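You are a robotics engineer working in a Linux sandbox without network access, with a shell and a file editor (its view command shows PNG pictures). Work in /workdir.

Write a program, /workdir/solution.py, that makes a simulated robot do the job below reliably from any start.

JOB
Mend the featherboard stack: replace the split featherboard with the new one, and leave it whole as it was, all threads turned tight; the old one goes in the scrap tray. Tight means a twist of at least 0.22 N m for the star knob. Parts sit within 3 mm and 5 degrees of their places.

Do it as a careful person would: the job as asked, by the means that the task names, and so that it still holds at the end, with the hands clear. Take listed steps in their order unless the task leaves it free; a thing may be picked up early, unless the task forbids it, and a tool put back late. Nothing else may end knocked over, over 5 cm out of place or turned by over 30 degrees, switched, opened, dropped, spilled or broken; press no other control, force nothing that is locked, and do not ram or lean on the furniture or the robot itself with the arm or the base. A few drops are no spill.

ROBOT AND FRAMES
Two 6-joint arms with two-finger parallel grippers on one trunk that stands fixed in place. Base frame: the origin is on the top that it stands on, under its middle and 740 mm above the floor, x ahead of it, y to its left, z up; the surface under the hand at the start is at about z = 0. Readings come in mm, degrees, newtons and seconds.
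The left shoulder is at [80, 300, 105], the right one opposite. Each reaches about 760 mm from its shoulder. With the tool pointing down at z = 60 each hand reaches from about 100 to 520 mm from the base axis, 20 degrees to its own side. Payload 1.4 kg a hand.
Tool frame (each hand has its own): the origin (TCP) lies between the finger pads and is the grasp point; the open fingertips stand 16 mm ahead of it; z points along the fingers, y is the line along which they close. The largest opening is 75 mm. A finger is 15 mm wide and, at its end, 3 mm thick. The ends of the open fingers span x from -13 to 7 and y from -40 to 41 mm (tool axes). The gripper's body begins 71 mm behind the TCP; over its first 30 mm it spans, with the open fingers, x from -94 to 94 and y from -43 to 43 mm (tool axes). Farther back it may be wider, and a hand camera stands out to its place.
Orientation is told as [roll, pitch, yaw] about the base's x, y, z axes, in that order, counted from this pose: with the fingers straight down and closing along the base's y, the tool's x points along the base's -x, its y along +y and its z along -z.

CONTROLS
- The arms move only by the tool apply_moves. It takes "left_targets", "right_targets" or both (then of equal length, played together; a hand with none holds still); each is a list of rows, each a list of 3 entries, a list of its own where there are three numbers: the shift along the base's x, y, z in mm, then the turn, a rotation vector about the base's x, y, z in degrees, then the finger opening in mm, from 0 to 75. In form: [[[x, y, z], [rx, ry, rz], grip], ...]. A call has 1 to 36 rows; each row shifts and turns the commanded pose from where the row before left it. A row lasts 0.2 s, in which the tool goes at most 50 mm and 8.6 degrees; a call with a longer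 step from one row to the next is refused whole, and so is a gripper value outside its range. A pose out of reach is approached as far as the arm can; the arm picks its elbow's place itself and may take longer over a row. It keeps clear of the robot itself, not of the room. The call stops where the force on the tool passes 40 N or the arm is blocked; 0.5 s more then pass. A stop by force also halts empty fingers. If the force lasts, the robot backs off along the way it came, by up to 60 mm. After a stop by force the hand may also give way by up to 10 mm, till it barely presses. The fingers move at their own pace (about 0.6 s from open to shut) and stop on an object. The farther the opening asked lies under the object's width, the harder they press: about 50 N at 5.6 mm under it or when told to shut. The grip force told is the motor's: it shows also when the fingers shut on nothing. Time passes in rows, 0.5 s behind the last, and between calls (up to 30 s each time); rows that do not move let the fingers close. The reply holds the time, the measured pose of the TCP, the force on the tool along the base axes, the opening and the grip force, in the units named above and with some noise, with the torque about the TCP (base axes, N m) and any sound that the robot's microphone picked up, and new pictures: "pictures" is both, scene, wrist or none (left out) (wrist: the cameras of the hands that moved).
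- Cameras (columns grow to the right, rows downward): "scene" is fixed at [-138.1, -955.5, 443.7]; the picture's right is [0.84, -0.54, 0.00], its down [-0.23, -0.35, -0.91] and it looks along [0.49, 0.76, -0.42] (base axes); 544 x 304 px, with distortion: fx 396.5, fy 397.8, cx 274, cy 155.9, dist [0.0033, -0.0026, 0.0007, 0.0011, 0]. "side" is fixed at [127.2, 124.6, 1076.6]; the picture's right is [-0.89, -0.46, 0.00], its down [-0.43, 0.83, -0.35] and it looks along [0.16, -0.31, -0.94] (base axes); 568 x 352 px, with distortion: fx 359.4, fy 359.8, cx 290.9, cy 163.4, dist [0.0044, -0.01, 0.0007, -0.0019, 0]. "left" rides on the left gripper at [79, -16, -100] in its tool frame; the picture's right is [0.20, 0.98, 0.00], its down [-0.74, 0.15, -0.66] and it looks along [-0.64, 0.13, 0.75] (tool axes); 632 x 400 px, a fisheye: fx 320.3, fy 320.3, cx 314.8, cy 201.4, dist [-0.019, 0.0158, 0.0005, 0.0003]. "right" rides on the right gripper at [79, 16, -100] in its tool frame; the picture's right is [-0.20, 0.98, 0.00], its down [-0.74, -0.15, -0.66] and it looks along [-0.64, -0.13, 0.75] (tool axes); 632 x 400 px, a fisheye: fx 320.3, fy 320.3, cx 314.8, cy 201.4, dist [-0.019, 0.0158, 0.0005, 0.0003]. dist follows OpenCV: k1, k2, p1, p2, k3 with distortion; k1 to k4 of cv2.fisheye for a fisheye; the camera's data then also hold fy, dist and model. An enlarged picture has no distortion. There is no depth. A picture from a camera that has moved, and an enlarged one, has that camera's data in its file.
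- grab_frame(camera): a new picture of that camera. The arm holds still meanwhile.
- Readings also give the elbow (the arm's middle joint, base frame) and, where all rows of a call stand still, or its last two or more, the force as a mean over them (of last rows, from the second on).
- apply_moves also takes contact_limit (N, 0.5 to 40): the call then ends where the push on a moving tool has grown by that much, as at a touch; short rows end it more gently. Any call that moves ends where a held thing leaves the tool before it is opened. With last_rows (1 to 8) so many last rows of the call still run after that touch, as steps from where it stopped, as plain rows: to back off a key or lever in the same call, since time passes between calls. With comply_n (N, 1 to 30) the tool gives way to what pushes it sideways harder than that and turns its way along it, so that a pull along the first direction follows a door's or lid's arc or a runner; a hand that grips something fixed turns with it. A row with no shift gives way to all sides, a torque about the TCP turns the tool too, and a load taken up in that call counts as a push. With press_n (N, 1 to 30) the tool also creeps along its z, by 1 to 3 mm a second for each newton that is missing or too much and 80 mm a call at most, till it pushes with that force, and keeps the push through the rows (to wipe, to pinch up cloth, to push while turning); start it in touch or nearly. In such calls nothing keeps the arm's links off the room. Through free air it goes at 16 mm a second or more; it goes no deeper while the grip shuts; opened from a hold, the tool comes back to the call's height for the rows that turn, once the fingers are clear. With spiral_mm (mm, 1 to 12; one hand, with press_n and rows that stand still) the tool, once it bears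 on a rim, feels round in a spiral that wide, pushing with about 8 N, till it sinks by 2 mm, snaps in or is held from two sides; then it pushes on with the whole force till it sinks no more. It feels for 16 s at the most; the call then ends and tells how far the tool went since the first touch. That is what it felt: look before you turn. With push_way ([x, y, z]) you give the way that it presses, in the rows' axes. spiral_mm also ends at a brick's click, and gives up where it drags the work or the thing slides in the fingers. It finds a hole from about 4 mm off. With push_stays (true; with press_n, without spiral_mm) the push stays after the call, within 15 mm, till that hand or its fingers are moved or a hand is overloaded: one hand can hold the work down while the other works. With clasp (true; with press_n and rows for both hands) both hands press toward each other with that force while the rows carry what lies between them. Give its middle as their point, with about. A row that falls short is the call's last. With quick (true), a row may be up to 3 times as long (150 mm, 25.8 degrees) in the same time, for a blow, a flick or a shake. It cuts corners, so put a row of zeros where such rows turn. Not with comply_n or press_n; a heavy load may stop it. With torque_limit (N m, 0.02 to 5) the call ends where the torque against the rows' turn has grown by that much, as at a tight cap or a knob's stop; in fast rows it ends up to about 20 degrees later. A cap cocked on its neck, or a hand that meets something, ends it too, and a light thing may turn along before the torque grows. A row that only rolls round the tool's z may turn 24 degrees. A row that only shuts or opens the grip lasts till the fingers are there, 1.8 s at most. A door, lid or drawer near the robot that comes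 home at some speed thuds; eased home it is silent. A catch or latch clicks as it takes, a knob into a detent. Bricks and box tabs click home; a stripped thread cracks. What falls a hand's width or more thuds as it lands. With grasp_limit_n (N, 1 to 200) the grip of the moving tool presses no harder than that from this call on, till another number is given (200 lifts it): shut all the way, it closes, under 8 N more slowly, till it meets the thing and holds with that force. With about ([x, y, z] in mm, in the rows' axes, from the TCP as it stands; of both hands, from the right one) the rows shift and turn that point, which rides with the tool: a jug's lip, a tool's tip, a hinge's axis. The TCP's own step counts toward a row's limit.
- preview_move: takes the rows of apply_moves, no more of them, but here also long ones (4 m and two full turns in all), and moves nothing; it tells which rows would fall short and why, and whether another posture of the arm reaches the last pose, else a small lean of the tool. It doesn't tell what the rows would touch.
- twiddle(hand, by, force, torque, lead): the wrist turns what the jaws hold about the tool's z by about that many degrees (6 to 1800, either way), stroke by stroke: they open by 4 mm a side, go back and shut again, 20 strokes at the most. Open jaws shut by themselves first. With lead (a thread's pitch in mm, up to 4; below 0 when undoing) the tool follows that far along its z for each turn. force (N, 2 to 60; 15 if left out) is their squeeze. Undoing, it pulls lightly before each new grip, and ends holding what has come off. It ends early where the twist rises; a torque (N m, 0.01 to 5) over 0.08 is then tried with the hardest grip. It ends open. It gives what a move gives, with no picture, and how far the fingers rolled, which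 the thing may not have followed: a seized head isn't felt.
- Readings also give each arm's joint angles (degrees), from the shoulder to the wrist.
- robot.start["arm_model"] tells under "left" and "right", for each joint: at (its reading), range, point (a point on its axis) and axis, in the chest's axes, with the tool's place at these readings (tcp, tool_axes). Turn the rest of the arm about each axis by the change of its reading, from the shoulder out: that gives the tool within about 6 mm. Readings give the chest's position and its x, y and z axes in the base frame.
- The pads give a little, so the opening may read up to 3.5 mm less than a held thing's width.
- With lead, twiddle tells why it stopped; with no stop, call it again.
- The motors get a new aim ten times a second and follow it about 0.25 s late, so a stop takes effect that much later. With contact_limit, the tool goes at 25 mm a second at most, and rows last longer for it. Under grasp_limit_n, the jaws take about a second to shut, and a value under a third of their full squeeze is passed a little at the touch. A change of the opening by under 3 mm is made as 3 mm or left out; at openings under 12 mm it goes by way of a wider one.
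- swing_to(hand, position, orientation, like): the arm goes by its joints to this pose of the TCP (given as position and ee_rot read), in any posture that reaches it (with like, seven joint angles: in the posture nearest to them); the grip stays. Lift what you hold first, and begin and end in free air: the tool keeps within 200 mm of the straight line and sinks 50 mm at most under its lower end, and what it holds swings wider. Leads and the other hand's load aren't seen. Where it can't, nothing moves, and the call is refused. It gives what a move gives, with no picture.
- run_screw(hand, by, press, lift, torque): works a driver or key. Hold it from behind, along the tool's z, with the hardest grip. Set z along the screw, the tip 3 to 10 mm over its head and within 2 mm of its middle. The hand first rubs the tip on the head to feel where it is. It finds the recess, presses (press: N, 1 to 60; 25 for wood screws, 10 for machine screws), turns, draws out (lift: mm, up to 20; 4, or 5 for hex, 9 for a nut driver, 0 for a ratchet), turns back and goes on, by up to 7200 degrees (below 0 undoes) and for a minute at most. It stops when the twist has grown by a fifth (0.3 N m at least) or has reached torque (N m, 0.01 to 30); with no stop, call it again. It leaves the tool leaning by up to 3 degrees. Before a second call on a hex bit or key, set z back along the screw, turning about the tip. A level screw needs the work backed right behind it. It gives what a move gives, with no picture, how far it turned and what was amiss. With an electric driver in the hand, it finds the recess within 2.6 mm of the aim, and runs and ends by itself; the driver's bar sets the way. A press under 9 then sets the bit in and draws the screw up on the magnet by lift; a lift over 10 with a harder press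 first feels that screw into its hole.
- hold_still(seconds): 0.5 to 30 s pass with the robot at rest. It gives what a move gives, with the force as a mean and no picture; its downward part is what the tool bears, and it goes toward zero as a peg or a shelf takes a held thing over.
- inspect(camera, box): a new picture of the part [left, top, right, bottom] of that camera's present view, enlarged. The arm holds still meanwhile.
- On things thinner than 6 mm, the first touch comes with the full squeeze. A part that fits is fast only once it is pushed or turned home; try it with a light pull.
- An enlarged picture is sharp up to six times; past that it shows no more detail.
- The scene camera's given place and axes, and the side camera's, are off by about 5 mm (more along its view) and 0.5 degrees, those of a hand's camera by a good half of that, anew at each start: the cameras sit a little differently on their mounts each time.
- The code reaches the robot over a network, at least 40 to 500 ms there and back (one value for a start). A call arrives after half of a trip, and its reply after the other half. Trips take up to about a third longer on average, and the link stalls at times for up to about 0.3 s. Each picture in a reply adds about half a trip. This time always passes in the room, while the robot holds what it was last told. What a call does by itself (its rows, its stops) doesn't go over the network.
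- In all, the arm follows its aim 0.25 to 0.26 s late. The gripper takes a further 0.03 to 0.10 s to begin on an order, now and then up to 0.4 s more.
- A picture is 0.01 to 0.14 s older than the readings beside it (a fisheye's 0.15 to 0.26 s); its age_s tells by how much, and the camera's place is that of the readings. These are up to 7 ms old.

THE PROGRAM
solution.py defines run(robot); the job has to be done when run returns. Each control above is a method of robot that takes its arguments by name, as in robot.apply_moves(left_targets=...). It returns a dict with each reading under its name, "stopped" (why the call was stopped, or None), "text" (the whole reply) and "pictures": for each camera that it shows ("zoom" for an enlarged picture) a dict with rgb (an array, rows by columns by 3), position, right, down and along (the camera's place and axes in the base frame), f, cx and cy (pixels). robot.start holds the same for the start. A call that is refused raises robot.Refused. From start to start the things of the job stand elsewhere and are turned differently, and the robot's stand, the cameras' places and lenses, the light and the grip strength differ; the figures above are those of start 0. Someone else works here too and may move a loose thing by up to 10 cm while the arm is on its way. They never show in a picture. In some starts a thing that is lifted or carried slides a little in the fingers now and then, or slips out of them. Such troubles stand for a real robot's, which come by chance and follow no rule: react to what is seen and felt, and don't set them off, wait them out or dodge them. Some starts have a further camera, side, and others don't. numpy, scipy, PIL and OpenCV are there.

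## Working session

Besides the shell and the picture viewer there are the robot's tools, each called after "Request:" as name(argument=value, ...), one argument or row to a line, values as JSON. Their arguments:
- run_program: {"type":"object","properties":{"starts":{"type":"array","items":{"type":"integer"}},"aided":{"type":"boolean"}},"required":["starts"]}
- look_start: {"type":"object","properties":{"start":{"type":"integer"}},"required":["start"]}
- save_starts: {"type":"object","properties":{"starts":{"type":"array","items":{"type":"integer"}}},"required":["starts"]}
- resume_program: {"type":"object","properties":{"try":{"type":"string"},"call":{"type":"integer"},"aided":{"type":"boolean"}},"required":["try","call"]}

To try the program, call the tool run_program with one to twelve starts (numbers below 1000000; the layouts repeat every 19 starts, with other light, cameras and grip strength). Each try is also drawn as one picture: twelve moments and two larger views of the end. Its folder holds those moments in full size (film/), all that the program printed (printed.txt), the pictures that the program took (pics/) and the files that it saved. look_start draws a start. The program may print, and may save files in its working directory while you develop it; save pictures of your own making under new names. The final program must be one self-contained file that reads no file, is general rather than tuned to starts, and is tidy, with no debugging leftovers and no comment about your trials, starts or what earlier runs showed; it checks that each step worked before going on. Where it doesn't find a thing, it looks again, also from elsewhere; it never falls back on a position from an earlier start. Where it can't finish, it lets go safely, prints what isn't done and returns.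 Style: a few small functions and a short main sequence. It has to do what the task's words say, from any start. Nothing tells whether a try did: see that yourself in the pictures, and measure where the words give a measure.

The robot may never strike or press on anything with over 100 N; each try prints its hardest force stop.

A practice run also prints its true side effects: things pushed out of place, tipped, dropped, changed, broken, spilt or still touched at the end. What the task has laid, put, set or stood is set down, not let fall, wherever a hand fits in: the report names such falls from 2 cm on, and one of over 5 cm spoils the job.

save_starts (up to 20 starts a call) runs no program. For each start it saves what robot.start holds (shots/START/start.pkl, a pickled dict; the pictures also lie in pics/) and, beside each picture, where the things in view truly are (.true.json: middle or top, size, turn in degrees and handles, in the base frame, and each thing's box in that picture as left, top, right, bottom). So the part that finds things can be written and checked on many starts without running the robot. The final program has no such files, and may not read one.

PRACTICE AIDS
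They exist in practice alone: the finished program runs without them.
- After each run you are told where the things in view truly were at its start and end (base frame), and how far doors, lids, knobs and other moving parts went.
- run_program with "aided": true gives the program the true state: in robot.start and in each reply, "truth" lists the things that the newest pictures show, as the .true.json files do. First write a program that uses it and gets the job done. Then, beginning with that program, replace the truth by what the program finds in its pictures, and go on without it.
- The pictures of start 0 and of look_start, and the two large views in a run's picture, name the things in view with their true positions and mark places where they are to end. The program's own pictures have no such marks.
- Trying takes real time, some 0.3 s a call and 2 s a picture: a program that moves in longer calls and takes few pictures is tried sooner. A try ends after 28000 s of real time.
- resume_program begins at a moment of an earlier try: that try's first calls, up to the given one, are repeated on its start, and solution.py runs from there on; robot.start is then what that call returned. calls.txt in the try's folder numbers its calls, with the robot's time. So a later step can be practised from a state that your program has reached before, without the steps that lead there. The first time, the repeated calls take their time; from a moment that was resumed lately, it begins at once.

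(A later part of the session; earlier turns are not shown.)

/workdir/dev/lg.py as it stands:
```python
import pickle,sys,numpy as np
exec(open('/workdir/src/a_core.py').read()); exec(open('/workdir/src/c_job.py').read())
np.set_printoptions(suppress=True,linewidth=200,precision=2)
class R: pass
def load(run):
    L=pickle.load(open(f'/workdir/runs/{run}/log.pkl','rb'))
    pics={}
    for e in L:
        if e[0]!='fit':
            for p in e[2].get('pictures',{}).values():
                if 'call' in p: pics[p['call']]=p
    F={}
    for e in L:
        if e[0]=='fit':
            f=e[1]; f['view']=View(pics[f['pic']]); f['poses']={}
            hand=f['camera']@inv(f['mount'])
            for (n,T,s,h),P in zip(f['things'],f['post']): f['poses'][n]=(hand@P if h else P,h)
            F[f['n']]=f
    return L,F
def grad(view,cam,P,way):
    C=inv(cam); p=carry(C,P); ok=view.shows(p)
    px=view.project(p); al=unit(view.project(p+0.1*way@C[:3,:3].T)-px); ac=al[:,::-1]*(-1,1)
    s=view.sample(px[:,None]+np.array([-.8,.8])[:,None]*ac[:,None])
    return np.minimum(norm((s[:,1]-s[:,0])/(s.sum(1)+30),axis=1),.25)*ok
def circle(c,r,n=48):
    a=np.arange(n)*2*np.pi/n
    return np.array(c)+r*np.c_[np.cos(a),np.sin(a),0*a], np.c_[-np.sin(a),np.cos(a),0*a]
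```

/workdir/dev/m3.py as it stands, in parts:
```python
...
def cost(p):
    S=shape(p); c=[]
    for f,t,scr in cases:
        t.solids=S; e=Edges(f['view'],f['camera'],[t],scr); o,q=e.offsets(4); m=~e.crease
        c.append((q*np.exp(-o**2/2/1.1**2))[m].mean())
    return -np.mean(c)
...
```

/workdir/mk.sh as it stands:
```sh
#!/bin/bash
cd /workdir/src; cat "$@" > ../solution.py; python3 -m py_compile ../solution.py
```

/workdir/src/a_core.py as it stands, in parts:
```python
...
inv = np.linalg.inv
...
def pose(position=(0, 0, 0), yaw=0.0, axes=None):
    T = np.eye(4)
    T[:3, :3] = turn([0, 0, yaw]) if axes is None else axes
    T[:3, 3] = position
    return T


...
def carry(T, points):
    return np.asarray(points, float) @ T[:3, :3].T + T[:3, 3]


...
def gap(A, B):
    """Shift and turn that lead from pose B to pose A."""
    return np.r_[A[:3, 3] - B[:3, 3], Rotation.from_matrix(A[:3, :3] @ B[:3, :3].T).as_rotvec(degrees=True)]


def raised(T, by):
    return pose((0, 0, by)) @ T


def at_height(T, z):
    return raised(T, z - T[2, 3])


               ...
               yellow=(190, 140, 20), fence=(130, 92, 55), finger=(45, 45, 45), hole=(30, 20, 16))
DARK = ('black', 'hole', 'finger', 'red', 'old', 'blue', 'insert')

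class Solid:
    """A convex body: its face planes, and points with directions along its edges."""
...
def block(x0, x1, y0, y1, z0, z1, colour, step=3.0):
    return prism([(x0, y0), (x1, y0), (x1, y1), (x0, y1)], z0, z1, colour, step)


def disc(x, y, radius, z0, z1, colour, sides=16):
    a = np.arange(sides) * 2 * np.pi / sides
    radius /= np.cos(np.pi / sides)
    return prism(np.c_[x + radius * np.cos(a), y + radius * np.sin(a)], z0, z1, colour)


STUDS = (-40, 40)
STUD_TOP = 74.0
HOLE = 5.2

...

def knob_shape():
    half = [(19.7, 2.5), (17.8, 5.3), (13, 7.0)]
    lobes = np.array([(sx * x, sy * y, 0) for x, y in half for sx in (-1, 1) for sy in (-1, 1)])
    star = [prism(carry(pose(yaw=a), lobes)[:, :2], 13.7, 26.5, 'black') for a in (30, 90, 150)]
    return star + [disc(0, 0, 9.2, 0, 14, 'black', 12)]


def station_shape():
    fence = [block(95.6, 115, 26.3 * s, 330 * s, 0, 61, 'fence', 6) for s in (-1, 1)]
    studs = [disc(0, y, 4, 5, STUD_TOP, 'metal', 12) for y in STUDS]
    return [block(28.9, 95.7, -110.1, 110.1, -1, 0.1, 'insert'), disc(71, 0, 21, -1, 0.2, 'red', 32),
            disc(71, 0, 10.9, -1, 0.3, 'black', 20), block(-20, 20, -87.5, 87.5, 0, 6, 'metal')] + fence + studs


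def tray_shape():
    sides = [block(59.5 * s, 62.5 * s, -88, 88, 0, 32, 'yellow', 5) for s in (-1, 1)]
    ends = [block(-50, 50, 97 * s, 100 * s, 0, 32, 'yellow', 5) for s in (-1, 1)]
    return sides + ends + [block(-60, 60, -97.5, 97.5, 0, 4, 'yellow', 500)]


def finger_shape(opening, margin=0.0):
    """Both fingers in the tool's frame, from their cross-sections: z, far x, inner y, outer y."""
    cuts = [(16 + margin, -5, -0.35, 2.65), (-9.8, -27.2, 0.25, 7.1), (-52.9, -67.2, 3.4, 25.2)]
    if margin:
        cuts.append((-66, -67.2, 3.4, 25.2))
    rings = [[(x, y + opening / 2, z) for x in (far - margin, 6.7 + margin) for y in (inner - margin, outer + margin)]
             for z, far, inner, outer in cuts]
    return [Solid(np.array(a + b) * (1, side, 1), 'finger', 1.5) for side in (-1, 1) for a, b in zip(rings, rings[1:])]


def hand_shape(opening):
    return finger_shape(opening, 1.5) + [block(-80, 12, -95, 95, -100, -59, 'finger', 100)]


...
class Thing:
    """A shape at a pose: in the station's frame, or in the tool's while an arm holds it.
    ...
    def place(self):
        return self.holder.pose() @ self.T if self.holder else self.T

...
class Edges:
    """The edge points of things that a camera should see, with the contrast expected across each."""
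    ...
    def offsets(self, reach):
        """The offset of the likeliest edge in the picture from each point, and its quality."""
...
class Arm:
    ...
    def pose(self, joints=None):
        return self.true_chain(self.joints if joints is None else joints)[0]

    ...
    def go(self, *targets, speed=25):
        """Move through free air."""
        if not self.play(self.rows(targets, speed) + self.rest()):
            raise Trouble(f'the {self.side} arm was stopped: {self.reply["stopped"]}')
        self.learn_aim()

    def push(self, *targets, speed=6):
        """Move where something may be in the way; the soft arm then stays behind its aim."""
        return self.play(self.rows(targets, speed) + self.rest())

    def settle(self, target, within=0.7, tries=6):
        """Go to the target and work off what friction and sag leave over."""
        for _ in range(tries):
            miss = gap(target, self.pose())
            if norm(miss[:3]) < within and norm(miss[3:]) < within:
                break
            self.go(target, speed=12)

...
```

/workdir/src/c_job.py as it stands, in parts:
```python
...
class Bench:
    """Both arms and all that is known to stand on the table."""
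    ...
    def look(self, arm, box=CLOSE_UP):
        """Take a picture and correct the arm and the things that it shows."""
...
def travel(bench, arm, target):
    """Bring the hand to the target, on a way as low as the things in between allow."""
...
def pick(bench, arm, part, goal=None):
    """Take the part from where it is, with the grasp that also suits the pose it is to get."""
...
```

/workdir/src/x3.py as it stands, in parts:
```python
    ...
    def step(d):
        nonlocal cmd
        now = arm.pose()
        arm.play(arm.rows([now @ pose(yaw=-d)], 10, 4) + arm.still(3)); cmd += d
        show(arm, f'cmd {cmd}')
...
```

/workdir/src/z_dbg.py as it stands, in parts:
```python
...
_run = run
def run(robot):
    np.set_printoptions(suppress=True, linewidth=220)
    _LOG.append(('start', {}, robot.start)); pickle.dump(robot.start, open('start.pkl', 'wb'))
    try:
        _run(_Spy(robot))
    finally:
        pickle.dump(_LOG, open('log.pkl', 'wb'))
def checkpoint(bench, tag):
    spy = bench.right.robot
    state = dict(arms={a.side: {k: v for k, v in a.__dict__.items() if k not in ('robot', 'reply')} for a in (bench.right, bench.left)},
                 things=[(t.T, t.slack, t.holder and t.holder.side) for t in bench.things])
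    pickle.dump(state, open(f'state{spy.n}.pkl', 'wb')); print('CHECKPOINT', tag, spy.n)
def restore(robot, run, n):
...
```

View /workdir/v/a.png

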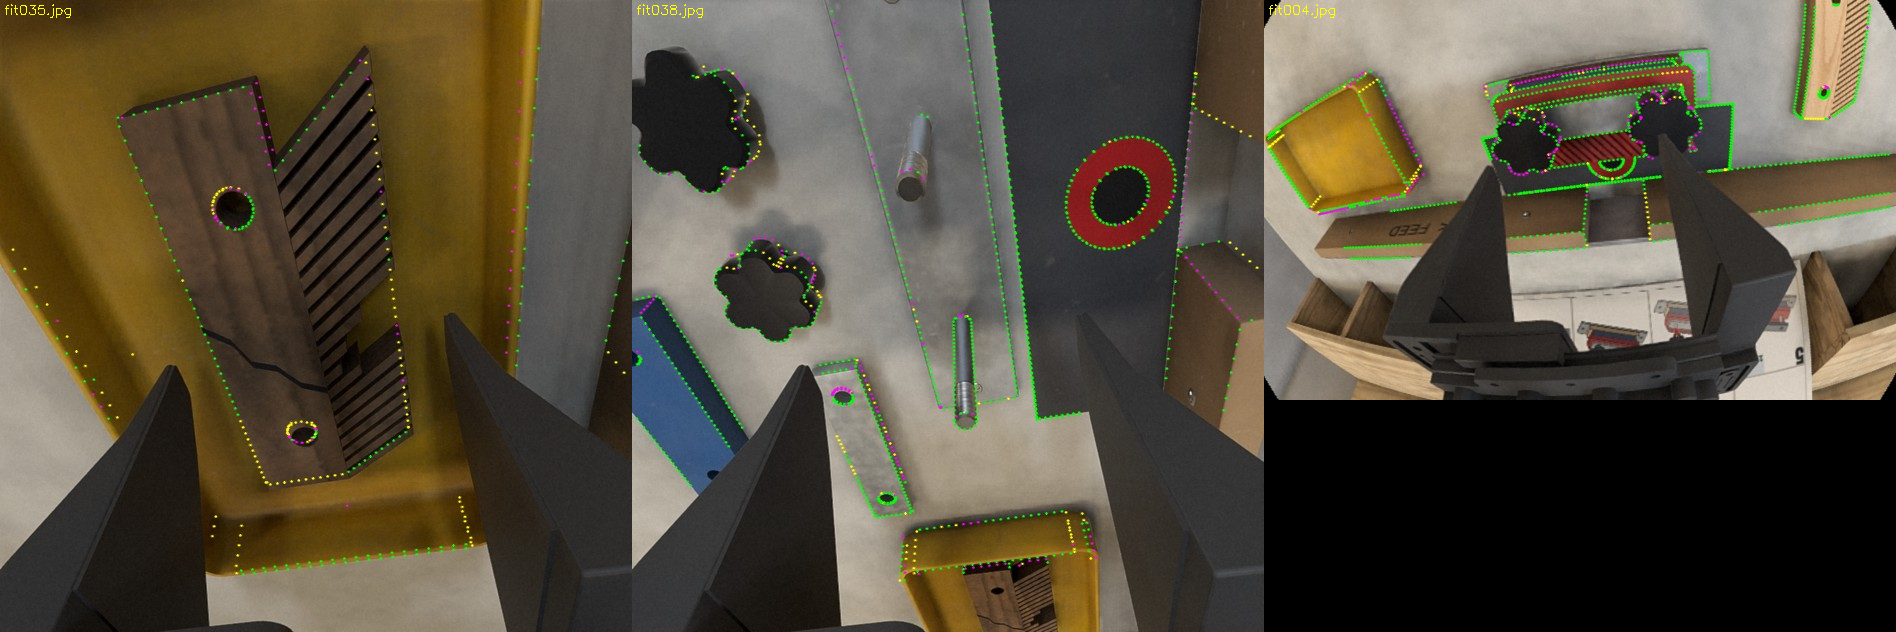

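```bash
cd /workdir/dev; cat > m4.py <<'E'
exec(open('/workdir/dev/lg.py').read())
L,F=load('008_start0'); L5,F5=load('005_start0')
r=R(); r.start=L[0][2]; B=Bench(r); by={t.name:t for t in B.things}
def search(cost,p,step,reps=3):
    p=np.array(p,float); c0=cost(p); print('start',c0)
    for rep in range(reps):
      for k in range(len(p)):
        for sg in(1,-1):
            moved=False
            while True:
                q=p.copy(); q[k]+=sg*step[k]/(1+rep); c=cost(q)
                if c<c0-1e-4: p,c0,moved=q,c,True
                else: break
            if moved: break
      print(p.round(2).tolist(),c0,flush=True)
    return p
def score(f,t,skip,s=1.3):
    scr=[Thing('h',hand_shape(f['width']),f['camera']@inv(f['mount']))]+[Thing(m,by[m].solids,U) for m,(U,h) in f['poses'].items() if m in by and m not in skip]
    e=Edges(f['view'],f['camera'],[t],scr); o,q=e.offsets(6); m=~e.crease
    return (q*np.exp(-o**2/2/s**2))[m]
def tray(p):
    a,b,c,tp,w,h=p
    def ring(k,z): return [(sx*(x-k),sy*(y-k),z) for sx,sy,o in((1,1,1),(-1,1,-1),(-1,-1,1),(1,-1,-1)) for x,y in[(a,b-c),(a-c,b)][::o]]
    rs=np.array([ring(0,h),ring(w,h),ring(tp,0),ring(tp+w,0)])
    return [Solid(np.r_[rs[:,i],rs[:,i-1]],'yellow',5) for i in range(8)]+[Solid(ring(tp+1,0)+ring(tp+1,3),'yellow',500)]
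vs=[F[n] for n in(4,5,6,8)]+[F5[n] for n in F5 if n>3]
def c1(p):
    t=Thing('t',tray(p),pose((-5,-290,0))); return -np.concatenate([score(f,t,['scrap tray'],2) for f in vs]).mean()
search(c1,[62.5,100,8,5,3,32],[1,1,2,2,1,1])
def plate(p):
    x0,x1,y,h,r,r2=p
    return [block(x0,x1,-y,y,0,h,'metal')]+[s for yy in STUDS for s in (disc(0,yy,r,5,60,'metal',12),disc(0,yy,r2,60,74.4,'metal',12))]
def c2(p):
    t=Thing('t',plate(p),np.eye(4)); return -np.concatenate([score(F[n],t,['station']) for n in(36,37,38,39,40,41,42,16,21,26,31)]).mean()
search(c2,[-20,20,87.5,6,4,4],[.6,.6,.6,.6,.3,.3])
E
time python3 m4.py
```

```text
Traceback (most recent call last):
  File "/workdir/dev/m4.py", line 29, in <module>
    search(c1,[62.5,100,8,5,3,32],[1,1,2,2,1,1])
    ~~~~~~^^^^^^^^^^^^^^^^^^^^^^^^^^^^^^^^^^^^^^
  File "/workdir/dev/m4.py", line 5, in search
    p=np.array(p,float); c0=cost(p); print('start',c0)
                            ~~~~^^^
  File "/workdir/dev/m4.py", line 28, in c1
    t=Thing('t',tray(p),pose((-5,-290,0))); return -np.concatenate([score(f,t,['scrap tray'],2) for f in vs]).mean()
                                                                    ~~~~~^^^^^^^^^^^^^^^^^^^^^^
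  File "/workdir/dev/m4.py", line 19, in score
    e=Edges(f['view'],f['camera'],[t],scr); o,q=e.offsets(6); m=~e.crease
                                                ~~~~~~~~~^^^
  File "<string>", line 299, in offsets
  File "<string>", line 289, in profiles
  File "<string>", line 289, in <genexpr>
  File "<string>", line 225, in sample
cv2.error: OpenCV(4.12.0) /io/opencv/modules/imgproc/src/imgwarp.cpp:1703: error: (-215:Assertion failed) !_map1.empty() in function 'remap'


real	0m1.165s
user	0m1.061s
sys	0m0.291s
```

```bash
cd /workdir/dev; sed -i 's/    e=Edges(f\[.view.\],f\[.camera.\],\[t\],scr); o,q=e.offsets(6); m=~e.crease/    e=Edges(f["view"],f["camera"],[t],scr)\n    if not len(e.P): return np.zeros(0)\n    o,q=e.offsets(6); m=~e.crease/' m4.py; time python3 m4.py
```

```text
start -0.4706809091590723
[60.5, 101.0, 10.0, 5.0, 3.0, 31.0] -0.562360124618966
[60.5, 101.5, 12.0, 5.0, 3.0, 31.5] -0.5727301796229575
[60.5, 101.5, 12.0, 5.0, 3.0, 31.5] -0.5727301796229575
start -0.6165215451767645
[-20.6, 20.0, 87.5, 6.0, 3.7, 4.0] -0.6317234115593221
[-20.3, 20.0, 87.5, 5.7, 3.85, 3.85] -0.6560175421287946
[-20.3, 20.0, 87.5, 5.9, 3.85, 3.85] -0.6569997168906517
real	0m21.090s
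user	0m20.687s
sys	0m0.600s
```

```bash
cd /workdir; python3 - <<'E'
s=open('src/a_core.py').read()
i=s.index('def knob_shape'); j=s.index('def finger_shape')
s=s[:i]+'''def knob_shape():
    quarter = [(19.9, 2.3), (18.4, 4.4), (13, 7.5)]
    lobes = [(sx * k * x, sy * k * y, z) for x, y in quarter for sx in (-1, 1) for sy in (-1, 1)
             for k, z in ((0.8, 13.1), (1, 14.6), (1, 25), (0.92, 27))]
    return [Solid(carry(pose(yaw=a), lobes), 'black') for a in (30, 90, 150)] + [disc(0, 0, 9.2, 0, 16, 'black', 12)]


def station_shape():
    fence = [block(95.6, 115, 26.3 * s, 330 * s, 0, 61, 'fence', 6) for s in (-1, 1)]
    studs = [disc(0, y, 3.85, 5, STUD_TOP - 0.5, 'metal', 12) for y in STUDS]
    return [block(28.9, 95.7, -110.1, 110.1, -1, 0.1, 'insert'), disc(71, 0, 21, -1, 0.2, 'red', 32),
            disc(71, 0, 10.9, -1, 0.3, 'black', 20), block(-20.2, 20, -87.5, 87.5, 0, 6, 'metal')] + fence + studs


def tray_shape():
    def ring(inset, z):
        x, y = 61.5 - inset, 100.5 - inset
        half = [(x, 11 - y), (x, y - 11), (x - 11, y), (11 - x, y)]
        return [(s * a, s * b, z) for s in (1, -1) for a, b in half]

    rings = np.array([ring(0, 31.5), ring(3, 31.5), ring(5, 0), ring(8, 0)])
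    walls = [Solid(np.r_[rings[:, k], rings[:, k - 1]], 'yellow', 5) for k in range(8)]
    return walls + [Solid(ring(6, 0) + ring(6, 3), 'yellow', 500)]


'''+s[j:]
s=s.replace("STUD_TOP = 74.0\nHOLE = 5.2","STUD_TOP = 75.0\nHOLE = 4.75")
s=s.replace("DARK = ('black', 'hole', 'finger',","DARK = ('black', 'finger',")
open('src/a_core.py','w').write(s)
s=open('src/x4.py').read()
open('src/x0.py','w').write(s[:s.index('def run(robot)')])
E
cat > src/x6.py <<'E'
def where(arm, part):
    P = part.place(); return np.r_[P[:3, 3], gap(P, np.eye(4))[3:]].round(1)
def run(robot):
    bench = restore(robot, '008_start0', 216); arm = bench.right
    part = bench.new
    pick(bench, arm, part, part.seat)
    above = at_height(part.seat, STUD_TOP + 4)
    travel(bench, arm, raised(above, 6) @ inv(part.T)); bench.look(arm)
    arm.settle(above @ inv(part.T)); bench.look(arm)
    checkpoint(bench, 'over')
    for dx, dy in [(0, 0), (1, 0), (2, 0), (3, 0), (-1, 0), (-2, 0), (-3, 0), (0, 1), (0, 2), (0, 3), (0, -1), (0, -2), (0, -3), (0, 0)]:
        T = pose((dx, dy, 0)) @ above
        arm.go(T @ inv(part.T), speed=8); arm.settle(T @ inv(part.T), 0.5); a = where(arm, part)
        arm.push(raised(T, -5) @ inv(part.T), speed=3); b = where(arm, part)
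        arm.push(raised(T, -12) @ inv(part.T), speed=3); c = where(arm, part)
        print((dx, dy), a, b, c, arm.reply['right_contact_force'])
        arm.push(raised(T, 3) @ inv(part.T), speed=5)
        if dy == 3 or dx == 3: bench.look(arm)
    bench.look(arm)
E
./mk.sh a_core.py c_job.py x0.py x6.py z_dbg.py
```

```text
(no output)
```

Request:
resume_program(
  try="008_start0",
  call=216,
  aided=true,
)

```text
start 0: the program ran to its end; ended at 588 s after 139 calls; force stops 0; side effects: feather new is still touched; picture: runs/010_start0/film.png
truly, at the start (base frame, mm): new featherboard middle [327.0, -47.0, 7.0], turned -3.0 degrees; spacer block middle [350.0, -250.0, 29.0], turned -90.0 degrees; red featherboard middle [359.0, -250.0, 45.0], turned -90.0 degrees; clamp bar middle [350.0, -250.0, 56.0], turned -90.0 degrees; star knob middle [350.0, -210.0, 73.0], turned -90.0 degrees; star knob middle [350.0, -290.0, 73.0], turned -90.0 degrees; split featherboard middle [359.0, -250.0, 13.0], turned -90.0 degrees; scrap tray top [345.0, -540.0, 4.0], turned -90.0 degrees; scrap tray middle [345.0, -540.0, 16.0], turned -90.0 degrees; leaflet middle [706.0, -225.0, 133.0], turned -88.0 degrees
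truly, at the end (base frame, mm): new featherboard middle [360.0, -250.0, 87.0], turned -90.0 degrees; spacer block middle [200.0, -310.0, 9.0], turned -90.0 degrees; red featherboard middle [201.0, -162.0, 7.0], turned -90.0 degrees; clamp bar middle [284.0, -359.0, 4.0], turned -90.0 degrees; star knob middle [278.0, -191.0, 13.0], turned 83.0 degrees; star knob middle [277.0, -253.0, 13.0], turned 80.0 degrees; split featherboard middle [346.0, -540.0, 11.0], turned -89.0 degrees; scrap tray top [342.0, -540.0, 4.0], turned -90.0 degrees; scrap tray middle [342.0, -540.0, 16.0], turned -90.0 degrees; leaflet middle [706.0, -225.0, 133.0], turned -88.0 degrees
0.   0.1] [ 0.4 -0.7 68.5  0.1 -0.2  0.2] [-0.6, -0.2, 0.3]
(1, 0) [ 1.3 -0.3 78.8 -0.1 -0.1  0.1] [ 2.2  0.2 75.6 -0.1 -0.3  0.2] [ 2.4  0.  74.9  0.2 -0.6  0.3] [1.0, -0.5, 4.5]
(2, 0) [ 1.4 -0.3 78.5 -0.3  0.1  0.3] [ 3.  -1.3 75.8  0.3 -0.3 -0.2] [ 2.7 -0.9 74.9  0.3 -0.7 -0.1] [-0.1, 0.0, 4.9]
(3, 0) [ 3.6  1.1 79.  -0.1 -0.1  0. ] [ 4.6  1.  75.9 -0.1 -0.3 -0.1] [ 4.8  0.9 74.7  0.1 -0.6  0. ] [-0.1, -0.8, 4.6]
  fit 6 at [ 13.3   0.6  99.3 -90.1  -0.7   0.1] moved [ 0.2  0.   0.  -0.  -0.  -0. ] [station 0.81/265] [scrap tray 0.26/19 [ 1.8  1.   0.   0.   0.  -2.5]] [spacer 0.99/84] [clamp bar 0.74/27] [star knob 1 0.89/89] [star knob 2 0.56/34] [new featherboard 0.72/172]
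(-1, 0) [-1.  -0.3 79.  -0.2 -0.1  0.2] [-1.7 -0.6 75.3 -0.2 -0.1  0.1] [-1.6 -0.4 74.9 -0.  -0.4  0.2] [0.4, -1.0, 3.5]
(-2, 0) [-2.2 -0.4 78.8 -0.  -0.1  0.1] [-2.3  0.1 75.1 -0.1 -0.1 -0.2] [-2.1  0.4 74.7  0.2 -0.2 -0.1] [1.4, -0.4, 7.7]
(-3, 0) [-4.  -0.4 78.6 -0.   0.1 -0. ] [-1.   0.1 77.5 -0.  -0.5  0.1] [-1.3  0.6 74.7  0.1 -0.5  0.2] [0.6, -2.4, 5.7]
(0, 1) [-0.5  0.6 78.5 -0.   0.  -0. ] [-0.6  1.1 74.7 -0.1 -0.1 -0. ] [ 0.4  0.9 69.5 -0.  -0.4 -0. ] [0.2, -0.5, -0.2]
(0, 2) [ 0.3  1.8 79.3 -0.1 -0.1 -0.1] [ 0.4  1.5 75.7 -0.1 -0.3 -0.1] [ 0.2  1.6 68.2 -0.1 -0.3 -0.1] [-0.6, -1.3, -0.1]
(0, 3) [-0.6  3.6 78.6 -0.2  0.1  0.1] [ 1.8  2.9 75.3  0.  -0.3 -0.1] [ 1.5  3.9 74.9  0.1 -0.3  0.1] [-0.2, 0.4, 7.3]
  fit 7 at [  9.9   3.6  97.8 -90.1  -0.8  -0.1] moved [-0.2 -0.5 -0.2 -0.   0.  -0.1] [station 0.85/274] [scrap tray 0.20/30 [ 0.9  1.7  0.   0.   0.  -0.2]] [spacer 0.99/84] [clamp bar 0.90/31] [star knob 1 0.91/86] [star knob 2 0.67/39 [-0.3  0.1  0.   0.   0.   0.6]] [new featherboard 0.70/172]
(0, -1) [ 0.1 -1.1 78.5 -0.1 -0.1  0. ] [ 0.3 -1.3 75.4 -0.1 -0.1  0. ] [ 1.  -1.6 69.3 -0.1 -0.2  0. ] [-0.9, 0.0, 0.1]
(0, -2) [ 0.1 -2.1 79.  -0.1  0.1  0.1] [-0.4 -2.7 74.7  0.1 -0.2 -0.1] [ 0.9 -2.4 68.8  0.3 -0.6 -0. ] [-1.2, 0.8, -0.7]
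(0, -3) [ 0.5 -3.  79.   0.2 -0.3  0. ] [-0.6 -3.2 75.1  0.2 -0.1 -0.1] [-0.5 -3.4 74.6  0.2 -0.2 -0.1] [0.9, -0.4, 6.0]
(0, 0) [-0.   0.2 79.4 -0.2 -0.2  0.1] [ 0.3 -0.6 74.7 -0.1 -0.1 -0.1] [ 0.7 -1.3 67.9 -0.2  0.1 -0. ] [0.2, -0.3, -0.6]
  fit 8 at [ 10.4  -0.5  98.6 -90.   -1.   -0.4] moved [ 0.1  0.3  0.2 -0.  -0.   0. ] [station 0.82/272] [scrap tray 0.21/14 [ 1.1  1.8  0.   0.   0.  -0.3]] [spacer 0.99/87] [clamp bar 0.79/33] [star knob 1 0.92/84] [star knob 2 0.61/33 [ 0.2 -0.1  0.   0.   0.  -0.6]] [new featherboard 0.73/172]
```

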